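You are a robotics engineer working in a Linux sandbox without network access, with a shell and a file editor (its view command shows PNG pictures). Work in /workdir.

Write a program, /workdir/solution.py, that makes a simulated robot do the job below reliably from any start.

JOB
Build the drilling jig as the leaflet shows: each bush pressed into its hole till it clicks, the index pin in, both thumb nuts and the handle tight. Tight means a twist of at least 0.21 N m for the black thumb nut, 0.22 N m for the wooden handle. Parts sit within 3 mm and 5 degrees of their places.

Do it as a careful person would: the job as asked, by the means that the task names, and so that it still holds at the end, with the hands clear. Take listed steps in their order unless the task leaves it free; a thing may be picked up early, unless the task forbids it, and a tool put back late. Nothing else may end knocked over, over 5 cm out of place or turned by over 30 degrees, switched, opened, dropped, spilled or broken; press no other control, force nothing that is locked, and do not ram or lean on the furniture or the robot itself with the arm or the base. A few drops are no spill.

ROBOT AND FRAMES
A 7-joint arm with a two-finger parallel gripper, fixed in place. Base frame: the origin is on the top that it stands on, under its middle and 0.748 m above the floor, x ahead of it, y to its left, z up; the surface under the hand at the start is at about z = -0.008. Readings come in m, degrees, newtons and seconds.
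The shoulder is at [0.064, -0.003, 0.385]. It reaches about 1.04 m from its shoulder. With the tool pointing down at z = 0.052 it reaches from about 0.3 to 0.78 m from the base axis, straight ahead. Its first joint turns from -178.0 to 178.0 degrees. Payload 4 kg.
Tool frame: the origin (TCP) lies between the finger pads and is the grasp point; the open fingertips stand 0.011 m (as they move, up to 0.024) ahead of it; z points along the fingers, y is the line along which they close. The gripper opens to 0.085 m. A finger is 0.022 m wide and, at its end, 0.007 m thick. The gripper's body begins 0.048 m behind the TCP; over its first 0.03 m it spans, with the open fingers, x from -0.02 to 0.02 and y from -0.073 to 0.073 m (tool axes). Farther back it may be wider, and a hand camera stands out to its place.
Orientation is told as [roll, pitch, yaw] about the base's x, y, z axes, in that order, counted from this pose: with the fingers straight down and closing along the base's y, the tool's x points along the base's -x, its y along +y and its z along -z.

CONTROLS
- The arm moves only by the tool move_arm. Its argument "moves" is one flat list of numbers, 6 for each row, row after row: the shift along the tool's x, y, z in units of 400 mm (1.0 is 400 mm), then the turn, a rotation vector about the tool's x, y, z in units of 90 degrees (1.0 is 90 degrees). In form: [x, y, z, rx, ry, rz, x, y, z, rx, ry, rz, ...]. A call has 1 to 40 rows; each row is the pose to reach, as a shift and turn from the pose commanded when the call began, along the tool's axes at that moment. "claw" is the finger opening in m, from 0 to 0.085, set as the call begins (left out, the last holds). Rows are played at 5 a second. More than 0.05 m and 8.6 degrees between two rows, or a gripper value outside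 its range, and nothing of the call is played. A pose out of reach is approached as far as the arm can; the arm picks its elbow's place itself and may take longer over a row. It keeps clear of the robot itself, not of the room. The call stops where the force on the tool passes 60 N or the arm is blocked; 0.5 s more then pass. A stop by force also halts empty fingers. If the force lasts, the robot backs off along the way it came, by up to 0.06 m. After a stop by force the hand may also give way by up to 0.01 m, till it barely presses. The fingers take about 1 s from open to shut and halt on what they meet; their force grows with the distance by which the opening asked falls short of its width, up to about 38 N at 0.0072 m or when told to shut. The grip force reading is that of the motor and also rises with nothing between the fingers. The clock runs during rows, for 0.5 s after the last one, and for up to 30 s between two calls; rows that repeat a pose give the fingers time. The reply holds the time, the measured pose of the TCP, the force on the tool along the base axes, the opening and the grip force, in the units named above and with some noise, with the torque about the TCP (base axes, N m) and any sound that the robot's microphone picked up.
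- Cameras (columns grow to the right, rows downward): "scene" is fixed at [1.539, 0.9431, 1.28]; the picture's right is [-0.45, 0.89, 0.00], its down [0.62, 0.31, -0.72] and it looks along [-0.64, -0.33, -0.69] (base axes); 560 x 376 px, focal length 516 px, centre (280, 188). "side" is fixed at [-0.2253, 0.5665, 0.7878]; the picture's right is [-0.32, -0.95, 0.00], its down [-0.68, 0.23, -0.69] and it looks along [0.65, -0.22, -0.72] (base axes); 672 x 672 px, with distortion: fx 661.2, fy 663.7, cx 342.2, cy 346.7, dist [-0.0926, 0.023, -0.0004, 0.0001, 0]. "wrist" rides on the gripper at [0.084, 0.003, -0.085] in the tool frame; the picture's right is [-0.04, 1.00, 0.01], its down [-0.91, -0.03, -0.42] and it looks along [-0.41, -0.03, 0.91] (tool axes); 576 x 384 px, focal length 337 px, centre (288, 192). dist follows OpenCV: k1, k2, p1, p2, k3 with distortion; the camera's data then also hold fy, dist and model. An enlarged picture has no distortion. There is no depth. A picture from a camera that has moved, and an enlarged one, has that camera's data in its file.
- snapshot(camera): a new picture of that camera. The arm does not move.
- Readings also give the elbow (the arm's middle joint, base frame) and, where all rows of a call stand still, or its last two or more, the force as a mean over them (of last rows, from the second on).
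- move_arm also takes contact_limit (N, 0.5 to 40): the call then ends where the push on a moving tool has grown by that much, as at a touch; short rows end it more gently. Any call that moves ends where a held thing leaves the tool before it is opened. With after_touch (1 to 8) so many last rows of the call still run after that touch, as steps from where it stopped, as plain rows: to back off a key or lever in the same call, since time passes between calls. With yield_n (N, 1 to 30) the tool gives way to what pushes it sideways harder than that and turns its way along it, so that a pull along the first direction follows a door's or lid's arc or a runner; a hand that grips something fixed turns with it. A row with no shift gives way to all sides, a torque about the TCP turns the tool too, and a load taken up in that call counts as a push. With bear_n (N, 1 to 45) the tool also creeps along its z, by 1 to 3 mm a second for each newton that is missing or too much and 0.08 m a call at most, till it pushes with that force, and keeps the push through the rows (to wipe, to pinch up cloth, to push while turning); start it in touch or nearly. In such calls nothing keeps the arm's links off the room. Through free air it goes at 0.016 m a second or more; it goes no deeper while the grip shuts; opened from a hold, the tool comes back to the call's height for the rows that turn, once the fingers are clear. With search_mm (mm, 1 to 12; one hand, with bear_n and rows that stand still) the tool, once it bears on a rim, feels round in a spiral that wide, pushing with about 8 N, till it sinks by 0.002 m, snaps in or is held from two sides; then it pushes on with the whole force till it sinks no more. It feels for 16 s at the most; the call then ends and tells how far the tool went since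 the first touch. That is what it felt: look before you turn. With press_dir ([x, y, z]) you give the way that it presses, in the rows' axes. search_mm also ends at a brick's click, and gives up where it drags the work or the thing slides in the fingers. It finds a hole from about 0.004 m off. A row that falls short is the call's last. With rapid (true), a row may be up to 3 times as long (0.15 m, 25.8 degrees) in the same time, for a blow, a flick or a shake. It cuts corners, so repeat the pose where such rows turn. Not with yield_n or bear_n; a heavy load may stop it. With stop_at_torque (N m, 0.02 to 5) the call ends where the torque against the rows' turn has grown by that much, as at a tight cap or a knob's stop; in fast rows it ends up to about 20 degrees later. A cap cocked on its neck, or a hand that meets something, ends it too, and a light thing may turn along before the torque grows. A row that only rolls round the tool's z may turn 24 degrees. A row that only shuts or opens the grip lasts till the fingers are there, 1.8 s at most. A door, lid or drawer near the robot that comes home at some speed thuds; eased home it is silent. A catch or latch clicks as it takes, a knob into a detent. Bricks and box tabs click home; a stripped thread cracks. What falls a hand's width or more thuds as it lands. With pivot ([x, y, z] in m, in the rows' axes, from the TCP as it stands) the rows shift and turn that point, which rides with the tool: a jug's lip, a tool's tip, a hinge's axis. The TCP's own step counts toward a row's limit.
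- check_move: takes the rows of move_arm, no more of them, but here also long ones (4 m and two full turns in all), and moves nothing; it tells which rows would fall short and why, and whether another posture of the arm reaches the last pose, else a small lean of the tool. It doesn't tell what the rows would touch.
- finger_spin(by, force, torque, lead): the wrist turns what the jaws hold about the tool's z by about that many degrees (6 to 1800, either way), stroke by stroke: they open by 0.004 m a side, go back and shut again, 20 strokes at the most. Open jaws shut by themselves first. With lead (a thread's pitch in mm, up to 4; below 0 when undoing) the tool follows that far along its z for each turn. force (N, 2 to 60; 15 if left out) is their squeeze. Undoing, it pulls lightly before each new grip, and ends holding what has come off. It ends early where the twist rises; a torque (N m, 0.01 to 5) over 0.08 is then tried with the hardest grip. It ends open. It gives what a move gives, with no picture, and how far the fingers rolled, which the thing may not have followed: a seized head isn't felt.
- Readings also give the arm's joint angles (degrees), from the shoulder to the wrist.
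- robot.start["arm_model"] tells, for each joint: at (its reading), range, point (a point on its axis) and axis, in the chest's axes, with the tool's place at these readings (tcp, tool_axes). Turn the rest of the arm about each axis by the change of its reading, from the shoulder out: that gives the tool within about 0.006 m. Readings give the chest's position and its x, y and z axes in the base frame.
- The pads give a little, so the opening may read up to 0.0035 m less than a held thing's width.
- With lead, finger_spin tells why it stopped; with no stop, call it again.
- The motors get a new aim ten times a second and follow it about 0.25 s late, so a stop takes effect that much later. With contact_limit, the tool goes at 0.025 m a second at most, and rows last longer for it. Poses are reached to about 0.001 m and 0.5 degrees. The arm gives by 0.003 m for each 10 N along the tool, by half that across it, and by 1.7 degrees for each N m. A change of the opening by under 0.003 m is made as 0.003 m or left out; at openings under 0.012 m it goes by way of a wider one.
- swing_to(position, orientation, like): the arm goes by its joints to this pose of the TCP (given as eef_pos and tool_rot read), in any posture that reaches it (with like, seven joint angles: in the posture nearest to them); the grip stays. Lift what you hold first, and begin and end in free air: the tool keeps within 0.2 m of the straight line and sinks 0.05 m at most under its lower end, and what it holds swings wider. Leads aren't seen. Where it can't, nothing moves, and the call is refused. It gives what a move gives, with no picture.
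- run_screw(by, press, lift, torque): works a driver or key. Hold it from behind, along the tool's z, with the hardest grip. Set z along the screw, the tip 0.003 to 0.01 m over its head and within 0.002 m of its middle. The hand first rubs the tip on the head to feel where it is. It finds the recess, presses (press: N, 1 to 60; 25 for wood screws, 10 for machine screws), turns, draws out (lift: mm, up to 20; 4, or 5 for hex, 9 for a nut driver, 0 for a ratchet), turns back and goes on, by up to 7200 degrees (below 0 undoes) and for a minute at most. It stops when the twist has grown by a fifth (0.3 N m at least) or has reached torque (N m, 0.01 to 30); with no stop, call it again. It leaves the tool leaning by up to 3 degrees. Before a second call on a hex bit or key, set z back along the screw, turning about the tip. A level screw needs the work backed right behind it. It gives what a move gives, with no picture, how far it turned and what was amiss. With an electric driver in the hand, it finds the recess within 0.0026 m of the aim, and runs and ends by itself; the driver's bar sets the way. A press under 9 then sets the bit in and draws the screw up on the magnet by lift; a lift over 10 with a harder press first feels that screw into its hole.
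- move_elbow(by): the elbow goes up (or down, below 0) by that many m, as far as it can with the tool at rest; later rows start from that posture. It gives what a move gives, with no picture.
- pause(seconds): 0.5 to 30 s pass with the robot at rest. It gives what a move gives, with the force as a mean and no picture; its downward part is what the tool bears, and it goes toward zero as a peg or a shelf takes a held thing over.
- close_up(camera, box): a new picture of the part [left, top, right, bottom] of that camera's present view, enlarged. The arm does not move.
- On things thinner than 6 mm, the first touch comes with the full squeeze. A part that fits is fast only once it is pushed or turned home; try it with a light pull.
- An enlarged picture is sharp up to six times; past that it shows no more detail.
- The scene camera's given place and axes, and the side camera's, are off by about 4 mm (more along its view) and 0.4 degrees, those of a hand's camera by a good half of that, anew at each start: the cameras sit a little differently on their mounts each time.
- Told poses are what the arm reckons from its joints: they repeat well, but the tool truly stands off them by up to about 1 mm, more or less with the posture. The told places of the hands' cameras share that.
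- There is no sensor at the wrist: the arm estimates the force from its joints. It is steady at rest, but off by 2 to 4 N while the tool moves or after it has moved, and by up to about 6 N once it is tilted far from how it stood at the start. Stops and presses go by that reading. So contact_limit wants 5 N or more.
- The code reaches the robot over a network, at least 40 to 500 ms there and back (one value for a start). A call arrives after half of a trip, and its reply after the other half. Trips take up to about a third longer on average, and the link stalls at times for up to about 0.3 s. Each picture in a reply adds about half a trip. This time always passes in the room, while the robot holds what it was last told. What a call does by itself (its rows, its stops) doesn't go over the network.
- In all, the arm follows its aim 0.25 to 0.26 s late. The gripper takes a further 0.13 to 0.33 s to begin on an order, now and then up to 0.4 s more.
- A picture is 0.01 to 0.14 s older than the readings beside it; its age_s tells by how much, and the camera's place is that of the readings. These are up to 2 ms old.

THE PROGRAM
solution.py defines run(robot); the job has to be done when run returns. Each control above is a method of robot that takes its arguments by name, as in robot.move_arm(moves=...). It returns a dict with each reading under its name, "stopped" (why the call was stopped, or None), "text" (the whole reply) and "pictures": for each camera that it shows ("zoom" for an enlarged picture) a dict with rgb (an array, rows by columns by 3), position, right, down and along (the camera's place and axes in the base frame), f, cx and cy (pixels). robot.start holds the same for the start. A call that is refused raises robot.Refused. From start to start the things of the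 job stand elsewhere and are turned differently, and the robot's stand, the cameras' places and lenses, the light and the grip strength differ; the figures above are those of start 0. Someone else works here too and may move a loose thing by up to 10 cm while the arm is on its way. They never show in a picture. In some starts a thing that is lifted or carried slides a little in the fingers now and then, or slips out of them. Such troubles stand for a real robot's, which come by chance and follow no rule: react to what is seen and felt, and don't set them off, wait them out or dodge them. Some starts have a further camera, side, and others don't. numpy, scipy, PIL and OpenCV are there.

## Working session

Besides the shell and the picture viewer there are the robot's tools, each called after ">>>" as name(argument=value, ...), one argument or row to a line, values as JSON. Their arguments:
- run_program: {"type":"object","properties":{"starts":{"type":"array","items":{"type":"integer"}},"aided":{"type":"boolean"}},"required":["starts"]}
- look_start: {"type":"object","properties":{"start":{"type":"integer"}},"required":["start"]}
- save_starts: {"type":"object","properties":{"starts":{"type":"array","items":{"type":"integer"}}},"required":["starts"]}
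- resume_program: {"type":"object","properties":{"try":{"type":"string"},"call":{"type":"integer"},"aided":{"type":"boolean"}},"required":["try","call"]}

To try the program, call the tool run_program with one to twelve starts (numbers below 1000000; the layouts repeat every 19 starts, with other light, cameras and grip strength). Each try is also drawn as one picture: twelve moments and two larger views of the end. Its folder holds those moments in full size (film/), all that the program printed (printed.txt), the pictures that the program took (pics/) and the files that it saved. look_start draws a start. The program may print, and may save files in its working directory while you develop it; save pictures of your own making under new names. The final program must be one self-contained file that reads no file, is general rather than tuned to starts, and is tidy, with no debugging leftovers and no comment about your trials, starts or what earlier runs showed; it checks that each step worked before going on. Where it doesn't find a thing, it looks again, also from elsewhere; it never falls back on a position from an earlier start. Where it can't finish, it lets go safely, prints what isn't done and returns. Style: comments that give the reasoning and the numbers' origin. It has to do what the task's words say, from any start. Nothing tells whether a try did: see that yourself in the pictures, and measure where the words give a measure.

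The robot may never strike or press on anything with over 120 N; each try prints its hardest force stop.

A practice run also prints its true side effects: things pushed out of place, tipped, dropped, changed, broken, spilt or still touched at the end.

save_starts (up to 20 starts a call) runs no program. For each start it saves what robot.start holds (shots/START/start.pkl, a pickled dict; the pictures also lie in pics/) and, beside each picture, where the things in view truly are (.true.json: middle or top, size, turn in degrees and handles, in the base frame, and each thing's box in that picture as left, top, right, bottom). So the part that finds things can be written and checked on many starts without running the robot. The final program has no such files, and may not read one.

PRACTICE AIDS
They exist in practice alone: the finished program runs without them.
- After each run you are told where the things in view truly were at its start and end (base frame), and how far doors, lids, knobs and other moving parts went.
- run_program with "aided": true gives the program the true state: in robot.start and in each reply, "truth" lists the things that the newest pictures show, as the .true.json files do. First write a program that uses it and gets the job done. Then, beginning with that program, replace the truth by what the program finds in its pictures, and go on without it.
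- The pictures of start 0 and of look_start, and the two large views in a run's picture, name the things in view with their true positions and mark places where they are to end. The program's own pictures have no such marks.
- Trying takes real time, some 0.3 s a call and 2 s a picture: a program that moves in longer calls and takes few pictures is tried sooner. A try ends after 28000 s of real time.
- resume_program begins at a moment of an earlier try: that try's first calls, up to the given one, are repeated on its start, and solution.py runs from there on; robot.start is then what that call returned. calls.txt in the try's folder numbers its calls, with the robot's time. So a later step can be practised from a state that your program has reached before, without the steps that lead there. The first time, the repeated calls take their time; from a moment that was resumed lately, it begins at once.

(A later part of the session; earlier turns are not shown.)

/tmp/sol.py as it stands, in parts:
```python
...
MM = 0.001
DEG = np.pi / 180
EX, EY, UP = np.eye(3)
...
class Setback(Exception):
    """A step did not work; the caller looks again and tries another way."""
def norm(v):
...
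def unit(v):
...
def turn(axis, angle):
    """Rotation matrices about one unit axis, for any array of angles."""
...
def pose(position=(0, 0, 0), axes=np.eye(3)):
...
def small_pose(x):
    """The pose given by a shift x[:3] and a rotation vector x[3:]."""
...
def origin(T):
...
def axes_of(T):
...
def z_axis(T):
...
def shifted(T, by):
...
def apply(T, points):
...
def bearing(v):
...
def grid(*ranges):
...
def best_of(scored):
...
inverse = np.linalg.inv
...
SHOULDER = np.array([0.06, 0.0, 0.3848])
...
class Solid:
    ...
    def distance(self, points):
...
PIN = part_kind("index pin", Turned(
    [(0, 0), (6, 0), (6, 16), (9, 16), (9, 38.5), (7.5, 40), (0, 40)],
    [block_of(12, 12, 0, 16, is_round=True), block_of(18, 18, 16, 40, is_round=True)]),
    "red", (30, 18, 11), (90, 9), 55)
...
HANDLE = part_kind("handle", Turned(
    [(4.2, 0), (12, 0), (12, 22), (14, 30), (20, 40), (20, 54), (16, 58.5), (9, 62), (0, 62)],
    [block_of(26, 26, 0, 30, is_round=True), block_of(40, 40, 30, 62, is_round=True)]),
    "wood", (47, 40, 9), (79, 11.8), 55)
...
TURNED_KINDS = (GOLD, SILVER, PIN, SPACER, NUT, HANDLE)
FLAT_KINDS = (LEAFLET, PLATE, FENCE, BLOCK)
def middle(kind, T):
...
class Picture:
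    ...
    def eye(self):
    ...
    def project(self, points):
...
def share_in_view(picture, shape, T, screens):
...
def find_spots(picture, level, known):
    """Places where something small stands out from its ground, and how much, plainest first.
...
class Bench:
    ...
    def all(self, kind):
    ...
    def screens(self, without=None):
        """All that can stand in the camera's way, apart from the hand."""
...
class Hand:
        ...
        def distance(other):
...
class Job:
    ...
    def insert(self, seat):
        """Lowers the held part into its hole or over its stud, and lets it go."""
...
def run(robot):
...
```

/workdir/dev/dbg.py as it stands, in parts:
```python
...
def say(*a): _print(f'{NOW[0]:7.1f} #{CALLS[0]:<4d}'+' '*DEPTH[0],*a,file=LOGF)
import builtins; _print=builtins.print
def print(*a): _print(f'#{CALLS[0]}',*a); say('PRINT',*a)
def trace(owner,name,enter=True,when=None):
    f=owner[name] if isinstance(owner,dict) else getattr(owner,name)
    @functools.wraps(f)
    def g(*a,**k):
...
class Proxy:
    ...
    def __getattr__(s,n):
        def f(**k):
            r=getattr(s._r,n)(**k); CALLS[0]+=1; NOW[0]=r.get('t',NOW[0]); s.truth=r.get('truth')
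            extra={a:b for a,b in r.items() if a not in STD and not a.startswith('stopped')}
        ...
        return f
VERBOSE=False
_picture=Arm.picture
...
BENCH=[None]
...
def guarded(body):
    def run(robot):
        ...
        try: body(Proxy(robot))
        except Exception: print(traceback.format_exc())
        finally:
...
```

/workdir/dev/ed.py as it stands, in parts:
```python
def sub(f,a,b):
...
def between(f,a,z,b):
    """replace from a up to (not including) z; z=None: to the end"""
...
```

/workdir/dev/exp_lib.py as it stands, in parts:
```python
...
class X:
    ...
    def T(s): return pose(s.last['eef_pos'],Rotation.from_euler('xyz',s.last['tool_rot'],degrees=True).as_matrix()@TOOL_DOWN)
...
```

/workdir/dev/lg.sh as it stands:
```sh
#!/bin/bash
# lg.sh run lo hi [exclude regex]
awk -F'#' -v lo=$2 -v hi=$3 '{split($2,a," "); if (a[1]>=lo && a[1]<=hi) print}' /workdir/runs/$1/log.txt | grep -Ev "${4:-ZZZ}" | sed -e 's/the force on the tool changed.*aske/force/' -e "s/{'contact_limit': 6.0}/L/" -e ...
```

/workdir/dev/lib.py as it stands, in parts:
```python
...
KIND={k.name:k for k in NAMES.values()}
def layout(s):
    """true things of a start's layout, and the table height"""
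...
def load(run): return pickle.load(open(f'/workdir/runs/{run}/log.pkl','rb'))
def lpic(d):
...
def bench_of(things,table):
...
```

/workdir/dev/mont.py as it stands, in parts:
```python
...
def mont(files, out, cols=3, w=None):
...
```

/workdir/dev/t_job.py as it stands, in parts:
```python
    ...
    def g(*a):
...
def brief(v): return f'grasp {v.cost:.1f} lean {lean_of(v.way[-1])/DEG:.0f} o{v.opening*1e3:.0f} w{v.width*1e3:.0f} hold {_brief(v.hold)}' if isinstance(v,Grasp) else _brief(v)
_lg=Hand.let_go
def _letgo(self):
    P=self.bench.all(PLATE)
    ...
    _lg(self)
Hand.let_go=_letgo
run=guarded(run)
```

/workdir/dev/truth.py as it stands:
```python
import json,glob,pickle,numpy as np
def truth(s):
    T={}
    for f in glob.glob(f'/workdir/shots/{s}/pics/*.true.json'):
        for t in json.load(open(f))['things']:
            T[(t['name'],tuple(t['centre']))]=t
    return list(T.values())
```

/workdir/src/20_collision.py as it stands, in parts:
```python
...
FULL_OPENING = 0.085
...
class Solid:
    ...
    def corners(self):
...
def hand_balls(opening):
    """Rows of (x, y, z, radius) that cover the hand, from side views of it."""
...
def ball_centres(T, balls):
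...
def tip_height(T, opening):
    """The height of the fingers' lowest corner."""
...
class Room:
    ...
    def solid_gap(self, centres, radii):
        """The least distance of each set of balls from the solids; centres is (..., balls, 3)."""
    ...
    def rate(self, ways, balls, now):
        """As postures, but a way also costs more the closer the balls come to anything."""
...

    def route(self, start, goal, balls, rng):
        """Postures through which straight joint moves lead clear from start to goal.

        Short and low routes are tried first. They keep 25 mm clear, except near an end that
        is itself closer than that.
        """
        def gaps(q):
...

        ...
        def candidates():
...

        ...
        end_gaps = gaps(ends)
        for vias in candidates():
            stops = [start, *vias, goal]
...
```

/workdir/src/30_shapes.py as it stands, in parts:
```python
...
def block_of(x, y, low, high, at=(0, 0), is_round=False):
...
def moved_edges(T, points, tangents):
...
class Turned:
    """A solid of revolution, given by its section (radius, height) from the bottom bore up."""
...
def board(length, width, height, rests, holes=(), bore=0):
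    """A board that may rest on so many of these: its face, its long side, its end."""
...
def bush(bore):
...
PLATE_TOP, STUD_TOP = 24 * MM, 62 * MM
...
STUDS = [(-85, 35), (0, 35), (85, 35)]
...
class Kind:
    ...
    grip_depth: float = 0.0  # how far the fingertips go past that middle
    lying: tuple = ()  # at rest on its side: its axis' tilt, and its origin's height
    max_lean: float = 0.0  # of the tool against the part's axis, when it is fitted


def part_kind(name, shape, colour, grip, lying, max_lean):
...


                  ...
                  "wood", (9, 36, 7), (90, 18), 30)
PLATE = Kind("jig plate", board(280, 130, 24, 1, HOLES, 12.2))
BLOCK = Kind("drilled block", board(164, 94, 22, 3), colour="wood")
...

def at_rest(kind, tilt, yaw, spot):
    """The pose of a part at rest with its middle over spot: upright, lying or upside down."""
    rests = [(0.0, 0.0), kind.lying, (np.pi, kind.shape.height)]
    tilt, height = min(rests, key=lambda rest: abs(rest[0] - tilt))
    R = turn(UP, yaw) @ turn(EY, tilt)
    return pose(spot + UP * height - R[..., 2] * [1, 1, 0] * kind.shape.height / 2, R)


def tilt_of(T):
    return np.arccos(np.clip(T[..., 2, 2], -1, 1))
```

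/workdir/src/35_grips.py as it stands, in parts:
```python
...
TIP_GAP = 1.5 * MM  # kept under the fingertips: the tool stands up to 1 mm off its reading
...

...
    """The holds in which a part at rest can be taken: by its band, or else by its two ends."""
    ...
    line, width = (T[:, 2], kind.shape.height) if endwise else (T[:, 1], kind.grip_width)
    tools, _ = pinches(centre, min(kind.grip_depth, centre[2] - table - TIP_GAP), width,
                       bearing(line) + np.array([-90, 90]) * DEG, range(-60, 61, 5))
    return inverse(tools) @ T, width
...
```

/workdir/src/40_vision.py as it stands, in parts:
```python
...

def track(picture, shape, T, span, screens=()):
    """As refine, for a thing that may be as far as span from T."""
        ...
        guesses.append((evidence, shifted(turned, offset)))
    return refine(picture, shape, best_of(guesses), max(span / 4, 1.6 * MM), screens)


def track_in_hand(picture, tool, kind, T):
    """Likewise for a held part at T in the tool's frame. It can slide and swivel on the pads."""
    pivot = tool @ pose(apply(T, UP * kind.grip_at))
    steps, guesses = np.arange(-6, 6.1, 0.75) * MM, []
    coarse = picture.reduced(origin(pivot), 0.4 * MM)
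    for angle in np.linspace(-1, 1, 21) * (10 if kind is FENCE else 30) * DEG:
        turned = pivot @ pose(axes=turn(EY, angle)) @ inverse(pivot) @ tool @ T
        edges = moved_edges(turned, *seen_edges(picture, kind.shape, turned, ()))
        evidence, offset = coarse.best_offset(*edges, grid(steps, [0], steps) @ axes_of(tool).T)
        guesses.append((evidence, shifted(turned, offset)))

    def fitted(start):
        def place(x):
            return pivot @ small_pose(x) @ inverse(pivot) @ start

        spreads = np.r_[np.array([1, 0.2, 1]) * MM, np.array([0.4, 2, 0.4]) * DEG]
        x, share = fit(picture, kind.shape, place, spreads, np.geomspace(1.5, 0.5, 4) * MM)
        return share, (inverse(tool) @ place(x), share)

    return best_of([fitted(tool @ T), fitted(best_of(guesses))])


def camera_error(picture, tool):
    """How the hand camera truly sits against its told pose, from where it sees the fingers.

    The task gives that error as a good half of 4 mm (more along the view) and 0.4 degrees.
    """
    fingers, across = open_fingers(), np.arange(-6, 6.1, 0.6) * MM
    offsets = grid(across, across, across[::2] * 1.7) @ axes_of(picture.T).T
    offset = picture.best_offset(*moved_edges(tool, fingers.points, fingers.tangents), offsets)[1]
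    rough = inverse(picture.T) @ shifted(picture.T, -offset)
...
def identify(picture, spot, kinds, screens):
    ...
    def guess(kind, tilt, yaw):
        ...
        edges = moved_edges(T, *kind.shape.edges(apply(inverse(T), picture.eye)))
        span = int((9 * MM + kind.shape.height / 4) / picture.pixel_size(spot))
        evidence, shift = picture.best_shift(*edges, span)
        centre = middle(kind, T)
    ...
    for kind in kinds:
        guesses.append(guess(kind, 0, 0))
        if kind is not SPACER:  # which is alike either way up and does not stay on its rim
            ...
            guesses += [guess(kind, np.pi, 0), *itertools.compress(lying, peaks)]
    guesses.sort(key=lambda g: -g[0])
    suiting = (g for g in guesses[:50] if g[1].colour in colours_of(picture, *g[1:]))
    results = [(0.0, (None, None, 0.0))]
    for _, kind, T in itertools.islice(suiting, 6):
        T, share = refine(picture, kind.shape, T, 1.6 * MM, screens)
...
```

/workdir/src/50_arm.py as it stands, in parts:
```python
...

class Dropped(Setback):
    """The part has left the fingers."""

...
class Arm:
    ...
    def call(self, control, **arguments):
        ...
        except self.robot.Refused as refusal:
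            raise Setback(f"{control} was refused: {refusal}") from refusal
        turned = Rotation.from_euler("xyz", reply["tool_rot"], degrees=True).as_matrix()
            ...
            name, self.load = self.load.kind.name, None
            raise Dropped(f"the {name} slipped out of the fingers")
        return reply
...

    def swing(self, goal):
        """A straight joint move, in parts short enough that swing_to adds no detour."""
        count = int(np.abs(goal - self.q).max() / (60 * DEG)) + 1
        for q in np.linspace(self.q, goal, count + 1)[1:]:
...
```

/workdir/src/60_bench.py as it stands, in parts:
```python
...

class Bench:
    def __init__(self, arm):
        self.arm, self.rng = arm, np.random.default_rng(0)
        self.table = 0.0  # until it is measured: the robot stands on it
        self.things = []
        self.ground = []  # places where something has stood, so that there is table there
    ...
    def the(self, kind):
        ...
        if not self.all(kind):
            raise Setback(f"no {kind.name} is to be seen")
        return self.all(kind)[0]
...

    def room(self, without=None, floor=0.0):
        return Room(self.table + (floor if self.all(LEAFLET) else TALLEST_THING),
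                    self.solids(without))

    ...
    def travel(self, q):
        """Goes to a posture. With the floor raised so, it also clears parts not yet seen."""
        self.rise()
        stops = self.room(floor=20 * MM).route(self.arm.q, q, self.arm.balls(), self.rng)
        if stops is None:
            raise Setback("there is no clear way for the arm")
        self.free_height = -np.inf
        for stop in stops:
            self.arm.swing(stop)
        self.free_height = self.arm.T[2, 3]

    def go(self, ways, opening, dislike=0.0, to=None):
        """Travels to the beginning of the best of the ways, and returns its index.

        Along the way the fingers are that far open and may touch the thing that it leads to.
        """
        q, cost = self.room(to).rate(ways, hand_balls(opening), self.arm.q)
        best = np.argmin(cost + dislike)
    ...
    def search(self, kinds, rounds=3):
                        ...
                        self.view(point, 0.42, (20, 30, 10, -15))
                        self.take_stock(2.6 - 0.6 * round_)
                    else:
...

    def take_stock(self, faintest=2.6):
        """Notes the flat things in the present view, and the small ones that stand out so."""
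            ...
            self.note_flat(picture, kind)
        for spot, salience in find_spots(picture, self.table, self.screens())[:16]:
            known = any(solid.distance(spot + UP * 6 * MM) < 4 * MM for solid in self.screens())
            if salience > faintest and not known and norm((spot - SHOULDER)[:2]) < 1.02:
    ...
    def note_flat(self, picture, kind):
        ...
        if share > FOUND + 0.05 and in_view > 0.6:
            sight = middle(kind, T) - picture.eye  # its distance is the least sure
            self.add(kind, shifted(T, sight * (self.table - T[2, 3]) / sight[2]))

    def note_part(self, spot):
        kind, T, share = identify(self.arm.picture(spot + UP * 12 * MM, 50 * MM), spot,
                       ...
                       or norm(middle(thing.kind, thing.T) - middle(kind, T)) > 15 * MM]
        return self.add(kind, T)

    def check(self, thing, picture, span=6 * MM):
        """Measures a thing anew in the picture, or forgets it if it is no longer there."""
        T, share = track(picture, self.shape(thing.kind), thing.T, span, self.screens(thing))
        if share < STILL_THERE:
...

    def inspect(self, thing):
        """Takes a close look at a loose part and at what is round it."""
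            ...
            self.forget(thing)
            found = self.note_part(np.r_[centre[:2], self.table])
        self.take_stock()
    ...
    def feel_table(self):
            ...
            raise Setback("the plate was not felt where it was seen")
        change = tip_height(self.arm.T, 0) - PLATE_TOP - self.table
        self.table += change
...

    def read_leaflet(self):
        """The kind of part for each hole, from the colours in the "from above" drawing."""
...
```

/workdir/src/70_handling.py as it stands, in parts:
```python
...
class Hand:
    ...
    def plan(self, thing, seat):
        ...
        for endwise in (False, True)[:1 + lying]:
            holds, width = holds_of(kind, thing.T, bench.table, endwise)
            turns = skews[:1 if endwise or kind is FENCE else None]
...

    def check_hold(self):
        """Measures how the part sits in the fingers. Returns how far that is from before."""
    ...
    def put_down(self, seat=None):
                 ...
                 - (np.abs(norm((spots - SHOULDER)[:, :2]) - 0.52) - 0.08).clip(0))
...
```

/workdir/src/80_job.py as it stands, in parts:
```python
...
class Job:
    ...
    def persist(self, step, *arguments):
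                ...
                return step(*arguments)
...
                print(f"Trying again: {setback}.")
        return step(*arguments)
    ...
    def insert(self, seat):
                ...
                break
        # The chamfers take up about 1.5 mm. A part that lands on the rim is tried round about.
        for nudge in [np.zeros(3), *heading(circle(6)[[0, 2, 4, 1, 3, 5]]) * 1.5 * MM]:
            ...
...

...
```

```bash
cd /workdir && dev/lg.sh 012_start13 140 200 "identify|Flat|move_arm {}" | head -30; dev/lg.sh 012_start13 556 584 "identify|Flat|Asse"; python dev/show.py 012_start13:#155-162,#566-570
```

```text
 742.3 #558 . move_arm L [540.8 177.9 49.7] F [0.8, 2.4, -1.9] Tz 0.26 w 0.0179 stopped in row 7: force 
 743.5 #560 track_in_hand pic175 ndar d [ 5.37 -0.04 5.34] [ 0.06 15.8 0.04] share 1.00
 749.8 #566 . move_arm L [544.4 181.9 54.9] F [0.2, 0.5, 1.1] Tz 0.12 w 0.0179 stopped in row 8: force 
 750.9 #568 track_in_hand pic177 ndar d [-0.46 -0.02 0.33] [ 0.03 -0.67 0.01] share 0.95
 756.8 #574 . move_arm L [542.3 180.1 55.4] F [-0.6, 0.2, 0.6] Tz 0.22 w 0.0179 stopped in row 7: force 
 758.0 #576 track_in_hand pic179 ndar d [ 0.28 -0.03 0.58] [0.01 0.78 0. ] share 0.92
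 763.7 #582 . move_arm L [543.5 179.2 55.8] F [-1.1, 0.3, 1.0] Tz 0.22 w 0.0179 stopped in row 6: force 
 764.7 #584 track_in_hand pic181 ndar d [-0.3 0.05 -0.34] [-0.1 -0.95 -0.06] share 0.92
 764.7 #584 !! insert the silver bush in hole 7 does not go in
 764.7 #584 !! assemble the silver bush in hole 7 does not go in
 764.7 #584 PRINT Trying again: the silver bush in hole 7 does not go in.
 764.7 #584 assemble(the silver bush in hole 7)
 764.7 #584 put_down(the silver bush in hole 7)
 764.7 #584 plan(<silver bush [535.1 -20.7 4.2] t90.0 y0.0>, the silver bush in hole 7) = grasp 11.2 lean 35 o42 w18 hold [-14.4 0. 32.8] t125.0 y-0.0 [0.2s]
 764.7 #584 !! put_down the arm cannot get there
 764.7 #584 !! assemble the arm cannot get there
 764.7 #584 PRINT Trying again: the arm cannot get there.
 764.7 #584 assemble(the silver bush in hole 7)
 764.7 #584 put_down(the silver bush in hole 7)
 764.7 #584 plan(<silver bush [511.7 -17.6 4.2] t90.0 y0.0>, the silver bush in hole 7) = grasp 11.0 lean 40 o42 w18 hold [-12.5 0. 34.1] t130.0 y-0.0 [0.2s]
 764.7 #584 !! put_down the arm cannot get there
 764.7 #584 !! assemble the arm cannot get there
 764.7 #584 PRINT Trying again: the arm cannot get there.
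 764.7 #584 assemble(the silver bush in hole 7)
 764.7 #584 put_down(the silver bush in hole 7)
 764.7 #584 plan(<silver bush [528.8 -33. 4.2] t90.0 y0.0>, the silver bush in hole 7) = grasp 11.2 lean 35 o42 w18 hold [-14.4 0. 32.8] t125.0 y-0.0 [0.2s]
 764.7 #584 !! put_down the arm cannot get there
 764.7 #584 !! assemble the arm cannot get there
 764.7 #584 PRINT Trying again: the arm cannot get there.
 764.7 #584 assemble(the silver bush in hole 7)
 764.7 #584 put_down(the silver bush in hole 7)
 764.7 #584 plan(<silver bush [515.2 -32.9 4.2] t90.0 y0.0>, the silver bush in hole 7) = grasp 11.0 lean 40 o42 w18 hold [-12.5 0. 34.1] t130.0 y-0.0 [0.2s]
 764.7 #584 !! put_down the arm cannot get there
 764.7 #584 !! assemble the arm cannot get there
 764.7 #584 PRINT Trying again: the arm cannot get there.
 764.7 #584 assemble(the silver bush in hole 7)
 764.7 #584 put_down(the silver bush in hole 7)
 764.7 #584 plan(<silver bush [530.2 -25.2 4.2] t90.0 y0.0>, the silver bush in hole 7) = grasp 11.2 lean 35 o42 w18 hold [-14.4 0. 32.8] t125.0 y-0.0 [0.2s]
 764.7 #584 !! put_down the arm cannot get there
 764.7 #584 !! assemble the arm cannot get there
 764.7 #584 PRINT Trying again: the arm cannot get there.
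 764.7 #584 assemble(the silver bush in hole 7)
 764.7 #584 put_down(the silver bush in hole 7)
 764.7 #584 plan(<silver bush [503.1 -45. 4.2] t90.0 y0.0>, the silver bush in hole 7) = grasp 10.9 lean 40 o42 w18 hold [-12.5 0. 34.1] t130.0 y-0.0 [0.2s]
 764.7 #584 !! put_down the arm cannot get there
 764.7 #584 !! assemble the arm cannot get there
 764.7 #584 PRINT Trying again: the arm cannot get there.
 764.7 #584 assemble(the silver bush in hole 7)
 764.7 #584 put_down(the silver bush in hole 7)
 764.7 #584 plan(<silver bush [523.2 -36.3 4.2] t90.0 y0.0>, the silver bush in hole 7) = grasp 11.1 lean 40 o42 w18 hold [-12.5 0. 34.1] t130.0 y-0.0 [0.2s]
 764.7 #584 !! put_down the arm cannot get there
 764.7 #584 !! assemble the arm cannot get there
 764.7 #584 PRINT Trying again: the arm cannot get there.
 764.7 #584 assemble(the silver bush in hole 7)
 764.7 #584 put_down(the silver bush in hole 7)
 764.7 #584 plan(<silver bush [511.8 -42.3 4.2] t90.0 y0.0>, the silver bush in hole 7) = grasp 11.0 lean 40 o42 w18 hold [-12.5 0. 34.1] t130.0 y-0.0 [0.2s]
 764.7 #584 !! put_down the arm cannot get there
 764.7 #584 !! assemble the arm cannot get there
 764.7 #584 PRINT Trying again: the arm cannot get there.
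 764.7 #584 assemble(the silver bush in hole 7)
 764.7 #584 put_down(the silver bush in hole 7)
 764.7 #584 plan(<silver bush [535.2 -28.1 4.2] t90.0 y0.0>, the silver bush in hole 7) = grasp 11.2 lean 35 o42 w18 hold [-14.4 0. 32.8] t125.0 y-0.0 [0.2s]
 764.7 #584 !! put_down the arm cannot get there
 764.7 #584 !! assemble the arm cannot get there
 764.7 #584 PRINT Giving up: the arm cannot get there.
 764.7 #584 put_down()
 764.7 #584 !! put_down the arm cannot get there
 764.7 #584 put_down()
 764.7 #584 !! put_down the arm cannot get there
 764.7 #584 put_down()
 764.7 #584 !! put_down the arm cannot get theregrep: Invalid content of \{\}
```

View /workdir/view/a.png

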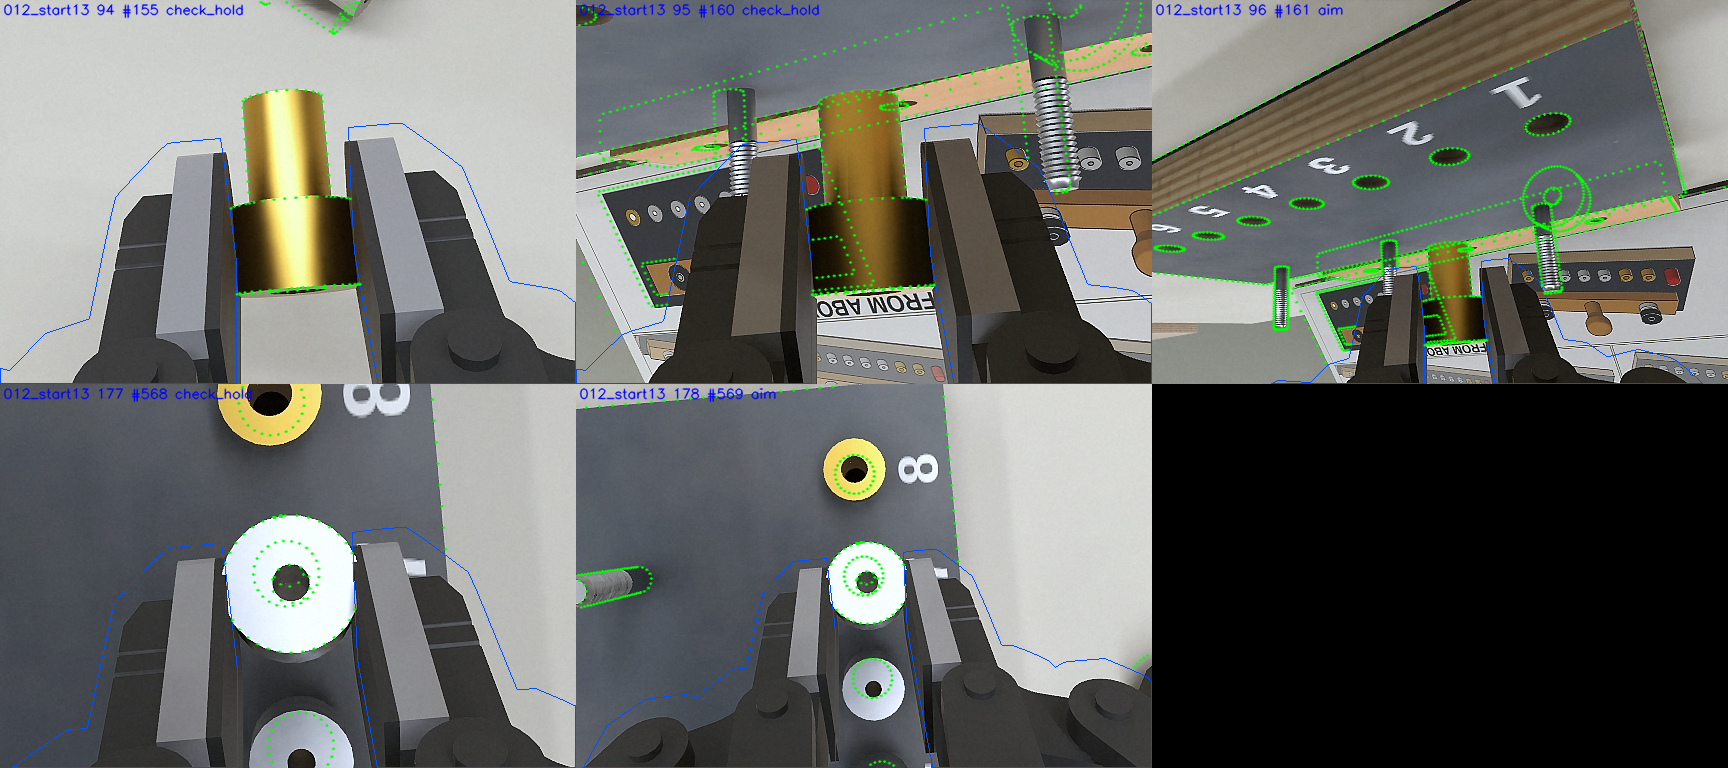

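```bash
cd /workdir && grep track_in_hand runs/012_start1/log.txt | sed 's/  */ /g' | awk '{print $2,$7,$8,$9,$10,$11,$12,$13,$14,$15,$16}' | tail -16; cat > dev/ev_spots.py <<'E'
import os; os.environ['OMP_NUM_THREADS']=os.environ['OPENBLAS_NUM_THREADS']='1'
import sys; sys.path.insert(0,'/workdir/dev')
from lib import *
from multiprocessing import Pool
cv2.setNumThreads(1)
def one(run):
    L=load(run); true,table=layout(int(run.split('start')[1])); T=[];F=[];n=0
    for i,d in enumerate(L['pics']):
        if d['point'] is not None or d['table']==0 or (run[:3]=='012' and d['call']>(62 if run[-1]=='1' else 150)): continue
        p=lpic(d); b=bench_of([t for t in true if t.kind in FLAT_KINDS]+[t for t in L['things'] if KIND[t[0]] in FLAT_KINDS and not any(u.kind.name==t[0] for u in true)],d['table']); n+=1
        S=find_spots(p,d['table'],b.screens()); parts=[t for t in true if t.kind in TURNED_KINDS]
        for t in parts:
            c=middle(t.kind,t.T); uv=p.project(c)
            if share_in_view(p,t.kind.shape,t.T,b.screens())>.95 and (uv>25).all() and (uv<p.size-25).all() and norm((c-p.eye)[:2])<1.2*p.eye[2]:
                T.append((t.kind.name,max([s for q,s in S if norm((q-c)[:2])<(.025 if t.kind in(HANDLE,PIN) else .014)]+[0]),run,i))
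        for q,s in S:
            if min(norm((q-middle(t.kind,t.T))[:2]) for t in parts)>.035 and norm((q-SHOULDER)[:2])<1.02 and not any(so.distance(q+UP*6*MM)<4*MM for so in b.screens()):
                u=np.rint(p.project(q+UP*.009)).astype(int); im=cv2.copyMakeBorder(p.rgb[...,::-1].astype(np.uint8),40,40,40,40,0)[u[1]:u[1]+80,u[0]:u[0]+80]
                F.append((s,min(norm((q-origin(t.T))[:2]) for t in true),im))
    return T,F,n
if __name__=='__main__':
    R=Pool(2).map(one,[r[5:] for r in sorted(glob.glob('runs/01[012]*'))],1); T=sum((r[0] for r in R),[]); F=sum((r[1] for r in R),[]); n=sum(r[2] for r in R)
    for k in TURNED_KINDS: v=[t[1] for t in T if t[0]==k.name]; print(k.name,len(v),np.percentile(v,[2,5,10,25,50]))
    print('false per view',{th:round(sum(f[0]>th for f in F)/n,2) for th in(1.4,2,2.6,3.2,4)})
    F=[f for f in F if f[0]>2]; rng=np.random.default_rng(0); mont([F[k][2] for k in rng.permutation(len(F))[:100]],'view/a.png',20)
E
python dev/ev_spots.py
```

```text
#680 [-0.06 0.02 -0.04] [-0.02 -0.2 -0.02] share 0.99  
#688 [-0.02 0. 0.03] [-0. 0. -0.] share 0.98  
#696 [ 0.01 -0. -0.09] [-0. -0.08 -0. ] share 0.98
#760 [-0.47 -0.01 -0.12] [ 0.1 2.51 -0.11] share 1.00 
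#765 [-0.35 0.01 0.47] [ 0.05 0.15 -0.05] share 0.99 
#808 [ 0.61 -0.32 0.97] [ 0.32 -0.28 -0.32] share 0.94
#813 [-0.13 0.02 0.16] [ 0.05 -0.11 -0.05] share 0.96 
#821 [-0.02 0.03 0.03] [-0.05 0.03 0.05] share 0.96  
#829 [ 0.01 0.03 -0.02] [-0.04 0.01 0.04] share 0.97 
#837 [-0. 0.06 0.01] [-0.06 -0.01 0.06] share 0.96  
#902 [0.01 0.2 0.39] [-0.11 2.52 0.12] share 1.00  
#919 [-1.18 0.12 0.7 ] [ 0.01 -0.06 0.01] share 0.97
#925 [ 1.17 -0.03 1.87] [-0.01 4.35 -0.01] share 0.94 
#933 [0.46 0.02 0.14] [-0.01 0.88 -0.01] share 0.89  
#941 [0.17 0.03 0.1 ] [-0.02 0.38 -0.01] share 0.90 
#949 [0.18 0.08 0.18] [-0.1 0.5 -0.08] share 0.96  
gold bush 118 [4.747 4.825 4.944 5.068 5.249]
silver bush 174 [3.595 3.908 4.04  4.312 4.622]
index pin 37 [2.458 3.532 3.729 3.896 4.002]
spacer 82 [0.    0.    0.    3.41  3.932]
thumb nut 104 [0.    3.751 3.903 4.071 4.218]
handle 37 [0.    0.    2.657 4.679 5.124]
false per view {1.4: np.float64(5.53), 2: np.float64(2.54), 2.6: np.float64(1.6), 3.2: np.float64(0.94), 4: np.float64(0.32)}
```

View /workdir/view/a.png

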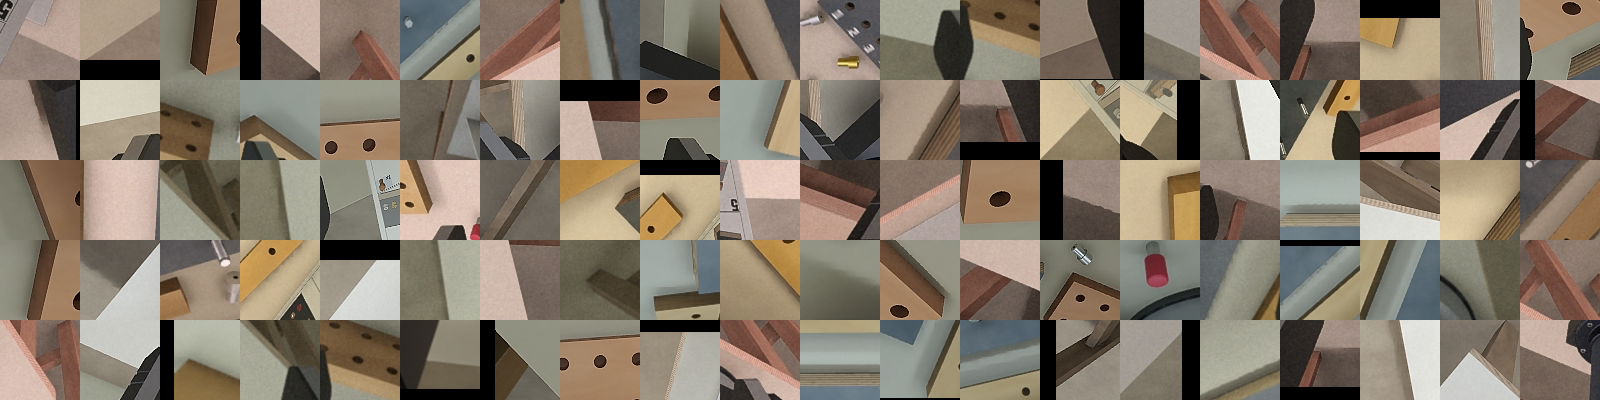

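```bash
cd /workdir && python - <<'E'
s=open('dev/ev_spots.py').read()
s=s.replace("+[0]),run,i))","+[0]),run,i,min([(round(norm((q-c)[:2])*1e3),round(float(s),1)) for q,s in S]+[(999,0)]),cv2.copyMakeBorder(p.rgb[...,::-1].astype(np.uint8),40,40,40,40,0)[int(uv[1]):int(uv[1])+80,int(uv[0]):int(uv[0])+80]))")
s=s[:s.index("    F=[f for f in F if")]+"    M=[t for t in T if t[1]<3]; print([(t[0][:3],t[2][9:],*t[4]) for t in M]); mont([t[5] for t in M],'view/a.png',20)\n"
open('dev/ev_spots.py','w').write(s)
E
python dev/ev_spots.py | tail -1
```

```text
[('spa', '0', 14, 4.0), ('han', '0', 26, 5.0), ('spa', '18', 17, 3.8), ('spa', '1005', 17, 3.8), ('spa', '1005', 18, 3.9), ('thu', '1005', 15, 4.3), ('thu', '1005', 21, 4.3), ('spa', '1005', 15, 4.0), ('spa', '1005', 14, 3.9), ('han', '11', 26, 5.4), ('spa', '11', 15, 3.6), ('spa', '11', 15, 3.5), ('ind', '12', 31, 4.1), ('spa', '12', 16, 3.3), ('sil', '12', 15, 3.7), ('spa', '12', 16, 3.3), ('han', '12', 27, 5.6), ('han', '2', 26, 5.2), ('spa', '6', 16, 3.6), ('spa', '6', 16, 3.7), ('thu', '6', 15, 4.7), ('spa', '6', 15, 3.8), ('thu', '13', 18, 4.4)]
```

View /workdir/view/a.png

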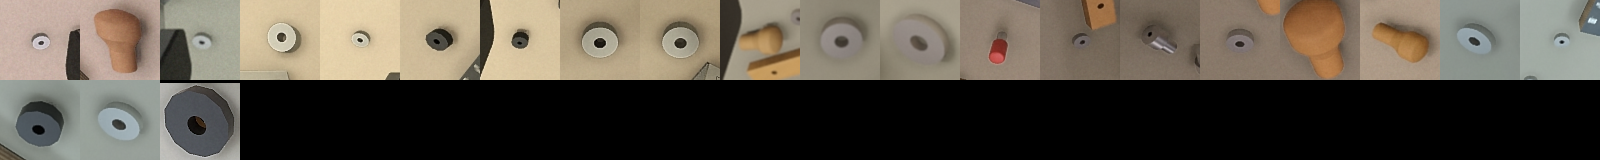

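```bash
cd /workdir && cat > /tmp/e.py <<'E'
import sys; sys.path.insert(0,'/workdir/dev')
from ed import *
S='src/30_shapes.py'; V='src/40_vision.py'; B='src/60_bench.py'; H='src/70_handling.py'; J='src/80_job.py'; A='src/50_arm.py'; C='src/20_collision.py'
sub(S,"""    lying: tuple = ()  # at rest on its side: its axis' tilt, and its origin's height
""","""    rests: tuple = ()  # the ways it can lie: its axis' tilt, and its origin's height
""")
between(S,'def part_kind(','PLATE = Kind','''def part_kind(name, shape, colour, grip, rests, max_lean):
    return Kind(name, shape, colour, *np.array(grip) * MM,
                np.array([(0, 0), *rests]) * [DEG, MM], max_lean * DEG)


ON_ITS_SIDE = (79.4, 5.9), (90, 9)  # with the shank's end on the table, or in the air
GOLD = part_kind("gold bush", bush(8), "gold", (23, 18, 7.5), [*ON_ITS_SIDE, (180, 28)], 55)
SILVER = part_kind("silver bush", bush(5), "grey", (23, 18, 7.5), [*ON_ITS_SIDE, (180, 28)], 55)
PIN = part_kind("index pin", Turned(
    [(0, 0), (6, 0), (6, 16), (9, 16), (9, 38.5), (7.5, 40), (0, 40)],
    [block_of(12, 12, 0, 16, is_round=True), block_of(18, 18, 16, 40, is_round=True)]),
    "red", (30, 18, 11), [*ON_ITS_SIDE, (180, 40)], 55)
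SPACER = part_kind("spacer", Turned(
    [(4.5, 0), (13, 0), (13, 8), (4.5, 8)], [block_of(26, 26, 0, 8, is_round=True)]),
    "grey", (4, 26, 3), [], 40)
NUT = part_kind("thumb nut", Turned(
    [(4.2, 0), (9, 0), (9, 6), (14.8, 6), (14.8, 18), (4.2, 18)],
    [block_of(30, 30, 0, 18, is_round=True)]),
    "black", (12, 29.5, 7), [(90, 14.5), (180, 18)], 50)
HANDLE = part_kind("handle", Turned(
    [(4.2, 0), (12, 0), (12, 22), (14, 30), (20, 40), (20, 54), (16, 58.5), (9, 62), (0, 62)],
    [block_of(26, 26, 0, 30, is_round=True), block_of(40, 40, 30, 62, is_round=True)]),
    "wood", (47, 40, 9), [(79, 11.8), (180, 62)], 55)
FENCE = part_kind("fence", board(250, 36, 18, 2, [(x, 0) for x, _ in STUDS], 9.2),
                  "wood", (9, 36, 7), [], 30)
''')
between(S,'def at_rest(','    R = turn(UP, yaw)','''def at_rest(kind, tilt, yaw, spot):
    """The pose of a part with its middle over spot, in the rest that is nearest to that tilt."""
    tilt, height = min(kind.rests, key=lambda rest: abs(rest[0] - tilt))
''')
between(V,'''        guesses.append(guess(kind, 0, 0))''','    guesses.sort(key=lambda g: -g[0])','''        for tilt, _ in kind.rests:
            yaws = circle(1 if np.sin(tilt) < 0.5 else 72 if kind is HANDLE else 40)
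            ring = [guess(kind, tilt, yaw) for yaw in yaws]
            evidence = np.array([g[0] for g in ring])
            peaks = evidence == ndimage.maximum_filter1d(evidence, 3, mode="wrap")
            guesses += itertools.compress(ring, peaks)
''')
sub(V,'span = int((9 * MM + kind.shape.height / 4) / picture.pixel_size(spot))\n        evidence, shift = picture.best_shift(*edges, span)',
 'span = 8 * MM + max(kind.shape.radius, kind.shape.height / 3)\n        evidence, shift = picture.best_shift(*edges, int(span / picture.pixel_size(spot)))')
sub(V,'guesses[:50] if','guesses[:70] if'); sub(V,'islice(suiting, 6)','islice(suiting, 8)')
sub(V,'def track(picture, shape, T, span, screens=()):','def track(picture, shape, T, span, screens, rise):')
sub(V,'max(span / 4, 1.6 * MM), screens)','max(span / 4, 1.6 * MM), screens, rise)')
between(V,'def track_in_hand(','def camera_error(','''def track_in_hand(picture, tool, kind, T):
    """Likewise for a held part at T in the tool's frame. It can slide and swivel on the pads.

    Seen along its axis a part hardly shows a swivel, so one is believed only where it fits
    clearly better than none.
    """
    pivot = tool @ pose(apply(T, UP * kind.grip_at))
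    steps = np.arange(-7.5, 7.6, 0.5) * MM
    coarse = picture.reduced(origin(pivot), 0.3 * MM)

    def guess(swivel):
        turned = pivot @ pose(axes=turn(EY, swivel)) @ inverse(pivot) @ tool @ T
        edges = moved_edges(turned, *seen_edges(picture, kind.shape, turned, ()))
        evidence, offset = coarse.best_offset(*edges, grid(steps, [0], steps) @ axes_of(tool).T)
        return evidence, shifted(turned, offset)

    def fitted(start, swivel, margin):
        def place(x):
            return pivot @ small_pose(x) @ inverse(pivot) @ start

        spreads = np.r_[np.array([1, 0.3, 1]) * MM, np.array([0.1, swivel, 0.1]) * DEG]
        x, share = fit(picture, kind.shape, place, spreads, np.geomspace(1.3, 0.5, 4) * MM)
        return share - margin, (inverse(tool) @ place(x), share)

    swivels = np.linspace(-1, 1, 21) * (10 if kind is FENCE else 30) * DEG
    return best_of([fitted(tool @ T, 0.2, 0), fitted(guess(0)[1], 0.2, 0.05),
                    fitted(best_of(map(guess, swivels)), 2, 0.16)])


''')
# bench
sub(B,'''        self.table = 0.0  # until it is measured: the robot stands on it
''','''        self.table, self.table_felt = 0.0, False  # the robot stands on it, about
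''')
sub(B,'''        for spot, salience in find_spots(picture, self.table, self.screens())[:16]:
''','''        for spot, salience in find_spots(picture, self.table, self.screens())[:16 * self.table_felt]:
''')
sub(B,'faintest=2.6','faintest=3.0'); sub(B,'2.6 - 0.6 * round_','3.0 - 0.6 * round_')
between(B,'        T, share = track(picture','    def inspect(','''        rise = 0.3 if thing.kind in TURNED_KINDS else 1 if self.table_felt else 5
        thing.T, share = track(picture, self.shape(thing.kind), thing.T, span, self.screens(thing),
                               rise * MM)
        if share < STILL_THERE:
            self.forget(thing)
            raise Setback(f"the {thing.kind.name} is not where it was")

''')
between(B,'            sight = middle(kind, T) - picture.eye','    def note_part','''            self.add(kind, T)

''')
between(B,'        change = tip_height(','    def read_leaflet','''        self.table, self.table_felt = tip_height(self.arm.T, 0) - PLATE_TOP, True
        for thing in self.things:
            thing.T[2, 3] += self.table - underside(thing.kind, thing.T)

''')
sub(S,'def tilt_of(','''def underside(kind, T):
    """The height of what a thing at rest stands on."""
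    if kind in TURNED_KINDS:
        return T[2, 3] - at_rest(kind, tilt_of(T), 0, np.zeros(3))[2, 3]
    return apply(T, kind.shape.solids[-1].corners())[:, 2].min()


def tilt_of(''')
between(B,'        self.rise()\n        stops =','    def go(','''        self.rise()
        self.free_height = -np.inf
        for refusals in range(4):
            stops = self.room(floor=20 * MM).route(self.arm.q, q, self.arm.balls(), self.rng, refusals)
            if stops is None:
                break
            with suppress(Refusal):
                for stop in stops:
                    self.arm.swing(stop, (60 - 12 * refusals) * DEG)
                self.free_height = self.arm.T[2, 3]
                return
        raise Setback("there is no clear way for the arm")

''')
sub(B,'''            raise Setback(f"no {kind.name} is to be seen")''','''            raise Missing(f"no {kind.name} is to be seen")''')
sub(B,'class Bench:','''class Missing(Exception):
    """A thing was not found in a search of the whole table."""


class Bench:''')
sub(J,'except Setback as setback:\n        print(f"Giving up: {setback}.")','except (Setback, Missing) as reason:\n        print(f"Giving up: {reason}.")')
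sub(A,'class Dropped(Setback):\n    """The part has left the fingers."""','class Refusal(Setback):\n    """The robot would not take a call."""')
sub(A,'raise Dropped(','raise Setback('); sub(A,'raise Setback(f"{control} was','raise Refusal(f"{control} was')
sub(A,'def swing(self, goal):','def swing(self, goal, stride):'); sub(A,'/ (60 * DEG)) + 1','/ stride) + 1')
sub(C,'def route(self, start, goal, balls, rng):','def route(self, start, goal, balls, rng, refusals=0):')
sub(C,'''        is itself closer than that.
''','''        is itself closer than that. Once the robot has refused two, the plain ones are skipped.
''')
sub(C,'for vias in candidates():','for vias in itertools.islice(candidates(), 100 * max(0, refusals - 1), None):')
# handling
between(H,'        rests = np.array([at_rest(',None,'''        tilts = {SPACER: [0], FENCE: [0], NUT: [0, np.pi / 2]}.get(kind, [np.pi / 2])
        rests = np.array([at_rest(kind, tilt, yaw, spot) @ pose(axes=turn(UP, flip))
                          for spot in spots[np.argsort(-merit)[:24:4]]
                          for tilt in tilts for yaw in circle(12) for flip in circle(2)])
        crowded = room.solid_gap(ball_centres(rests, load_balls(kind, pose())), 0) < 10 * MM
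        head_outward = (z_axis(rests) * unit(origin(rests) - SHOULDER)).sum(1)
        dislike = np.where(crowded, np.inf, 0) + 3 * tilt_of(rests) + 2 * head_outward
        opening = min(arm.width + LET_GO, FULL_OPENING)
        # Where the hand cannot lean far enough, the part is set down aslant and tips the rest.
        for aslant in np.array([0, -10, 10, -20, 20, -35, 35, -50, 50, -90, 90]) * DEG:
            parts = rests @ pose(axes=turn(EY, aslant))
            lowest = ball_centres(parts, load_balls(kind, pose()))[..., 2].min(1, keepdims=True)
            parts = shifted(parts, UP * (bench.table - lowest) * (aslant != 0))
            tools = kept_above(parts @ inverse(arm.load.T), arm.width, bench.table)
            ways = descents(tools, 45 * MM, 0)
            cost = room.rate(ways, hand_balls(opening), arm.q)[1] + dislike
            if np.isfinite(cost).any():
                break
        choices = np.argsort(cost)[:np.isfinite(cost).sum().clip(1, 8)]
        best = next((k for k in choices if not seat
                     or self.plan(Thing(kind, rests[k]), seat).cost < SECOND_GRIP), choices[0])
        bench.go(ways[[best]], opening, cost[best])
        arm.move(shifted(tools[best], UP * 8 * MM), 0.02, TOUCH)
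        arm.move(shifted(tools[best], -UP * 0.5 * MM), CREEP, TOUCH)
        self.let_go()
        bench.things.insert(0, Thing(kind, rests[best]))  # first, so that it is taken next


''')
sub(H,'holds_of(kind, thing.T, bench.table, endwise)','holds_of(kind, thing.T, endwise)')
sub('src/35_grips.py','def holds_of(kind, T, table, endwise=False):','def holds_of(kind, T, endwise):')
sub('src/35_grips.py','centre[2] - table - TIP_GAP), width,\n                       ','centre[2] - underside(kind, T) - TIP_GAP),\n                       width, ')
sub(B,'np.r_[centre[:2], self.table]','np.r_[centre[:2], underside(thing.kind, thing.T)]')
sub(B,'dislike=0.0, to=None):','dislike=0.0):'); sub(B,'self.room(to)','self.room()'); sub(B,' and may touch the thing that it leads to','')
sub(B,'def room(self, without=None, floor=0.0):','def room(self, floor=0.0):'); sub(B,'TALLEST_THING),\n                    self.solids(without))','TALLEST_THING), self.solids())')
between(J,'        # The chamfers take up','        raise Setback(f"{seat.name} does not go in")','''        # The rim guides a part in from about 1 mm off, though it may stop the first push.
        # The least sure is where the part sits along the pads, so that is tried farthest.
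        for nudge in 1.1 * MM * np.array([(0, 0), (1, 0), (-1, 0), (0, 1), (0, -1), (2, 0), (-2, 0)]):
            mouth = self.aim(seat)[2, 3] - seat.T[2, 3] + seat.mouth
            ends = hand.seat_ways(seat, arm.load.T)[:, -1]
            end = ends[np.argmax((axes_of(ends) * axes_of(arm.T)).sum((1, 2)))]
            end = shifted(end, nudge @ [np.cross(end[:3, 1], UP), end[:3, 1]])
            arm.settle(shifted(end, UP * (mouth - (end @ arm.load.T)[2, 3] + 3.5 * MM)))
            for least in (-5 * MM, 0.7 * MM, 1.5 * MM, 3 * MM):
                depth = mouth - (arm.T @ arm.load.T)[2, 3]
                if depth < least or depth > 3 * MM and seat.screwed:
                    break
                if arm.shift(UP * (end - arm.T)[2, 3], CREEP, TOUCH):
                    break
            if mouth - (arm.T @ arm.load.T)[2, 3] > 3 * MM:
                hand.let_go()
                return self.note(seat, filled=True)
            bench.rise()
            hand.check_hold()
''')
D='dev/dbg.py'
sub(D,"            r=getattr(s._r,n)(**k); CALLS","""            if time.time()-T0>LIMIT: raise TimeoutError('debug time cap')
            try: r=getattr(s._r,n)(**k)
            except s.Refused as e: say('REFUSED',n,e,'from',brief(BENCH[0].arm.q),'to',np.round(k.get('like',0))); raise
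            CALLS""")
sub(D,"VERBOSE=False","VERBOSE=False; T0=time.time(); LIMIT=1900")
sub(D,"except Exception: print(traceback.format_exc())","except TimeoutError: print('TIME CAP')\n        except Exception: print(traceback.format_exc()[-700:])")
sub(D,"def print(*a): _print(f'#{CALLS[0]}',*a); say('PRINT',*a)","""SAID=[]
def print(*a):
    if SAID.count(a)<2: _print(f'#{CALLS[0]}',*[str(x).replace('Trying again: ','')[:700 if 'File' in str(x) else 70] for x in a])
    SAID.append(a); say('PRINT',*a)""")
between('dev/t_job.py','def _letgo','Hand.let_go=','''SEAT=[None]
_aim=Job.aim
def _aim2(self,seat): SEAT[:]=[self,seat]; return _aim(self,seat)
Job.aim=_aim2
def _letgo(self):
    P=self.bench.all(PLATE)
    if P and self.arm.load and traceback.extract_stack(limit=2)[0].name=='insert':
        seat=SEAT[1]; X=self.arm.T@self.arm.load.T; d=origin(X)-origin(P[0].T@seat.T); y=self.arm.T[:3,1]
        say('LETGO',seat.kind.name,'along,across,up',np.array([d@np.cross(y,UP),d@y,d[2]])*1e3,'cam slant',round(lean_of(self.arm.T@self.arm.told_mount)/DEG),'F',np.array([self.arm.force@np.cross(y,UP),self.arm.force@y]))
    _lg(self)
''')
E
python /tmp/e.py && sed -i 's/| cut -c1-190/| grep -v "!! \\(assemble\\|take\\|insert\\|inspect\\)" | cut -c1-190/' dev/lg.sh && dev/build.sh dev/dbg.py dev/t_job.py && python -c "import solution" && cat > /tmp/t.py <<'E'
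import sys; sys.path.insert(0,'/workdir/dev')
from lib import *
L=load('012_start1'); P=L['pics']
for i in (211,225,300,33):
    d=P[i]; b=bench_of(d['things'],d['table']); t=time.time(); k,T,s=identify(lpic(d),d['point']-UP*.012,TURNED_KINDS,b.screens()); print(k.name,tilt_of(T)/DEG,bearing(T[:,2])/DEG,s,time.time()-t)
for run in('012_start13',):
  P=load(run)['pics']; first=None
  for i,d in enumerate(P):
    if d['who']=='take': first=None
    if d['who']=='check_hold':
        if first is None: first=d['load'][1]; n=0
        n+=1
        if n>2 and i!=175: continue
        T,s=track_in_hand(lpic(d),d['tool'],KIND[d['load'][0]],first); print(i,round(bearing(first[:,2])/DEG),(origin(T)-origin(first))*1e3,Rotation.from_matrix(axes_of(T)@axes_of(first).T).as_rotvec()/DEG,round(s,2))
# put_down dry run
d=P[-1]; b=bench_of(d['things'],d['table']); b.ground=[origin(t.T) for t in b.things]; b.arm.load=Thing(SILVER,d['load'][1]); b.arm.width=.018; b.arm.q=d['q']
b.rise=lambda:None; b.travel=lambda q:print(q/DEG); b.arm.move=lambda *a:None; b.arm.set_opening=lambda o:None
Hand(b).put_down()
E
python /tmp/t.py
```

```text
silver bush 79.4 18.130965419525033 0.9054924845695496 1.1268174648284912
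silver bush 79.4 18.524412007871344 0.9025828838348389 1.0608494281768799
silver bush 79.4 17.711469689687902 0.8960300087928772 1.0580213069915771
gold bush 90.0 18.340267189238723 0.9648736715316772 1.0813233852386475
94 -180 [ 0.22   0.115 -0.414] [-0.008  0.015  0.008] 0.93
95 -180 [ 0.265  0.051 -0.468] [-0.004  0.002  0.004] 0.94
105 -180 [-0.154  0.02   0.073] [-0.009 -0.056  0.009] 0.96
106 -180 [-0.194  0.022  0.135] [-0.008 -0.047  0.008] 0.93
117 180 [ 0.083 -0.077  0.125] [-0.003 -0.059  0.003] 0.95
118 180 [ 0.082 -0.073  0.131] [-0.004 -0.077  0.004] 0.96
135 180 [-0.255 -0.049 -0.034] [ 0.004 -0.098 -0.004] 0.98
136 180 [-0.254 -0.045 -0.006] [ 0.003 -0.092 -0.003] 0.99
142 0 [-0.284 -0.014 -0.199] [-0.003 -0.016 -0.004] 0.96
143 0 [-0.2   -0.029 -0.32 ] [-0.001 -0.01  -0.002] 0.96
149 -180 [-0.082 -0.047  0.091] [ 0.013 -0.092 -0.013] 0.96
150 -180 [-0.079 -0.026  0.113] [ 0.01 -0.04 -0.01] 0.94
166 0 [-0.363 -0.109  0.256] [0.003 0.014 0.002] 0.98
167 0 [-0.241 -0.12   0.091] [0.002 0.021 0.002] 0.98
175 0 [-0.282 -0.073  0.127] [0.001 0.044 0.001] 0.97
[ 16.55   57.408  15.    112.721  40.672 -38.398 154.388]
```

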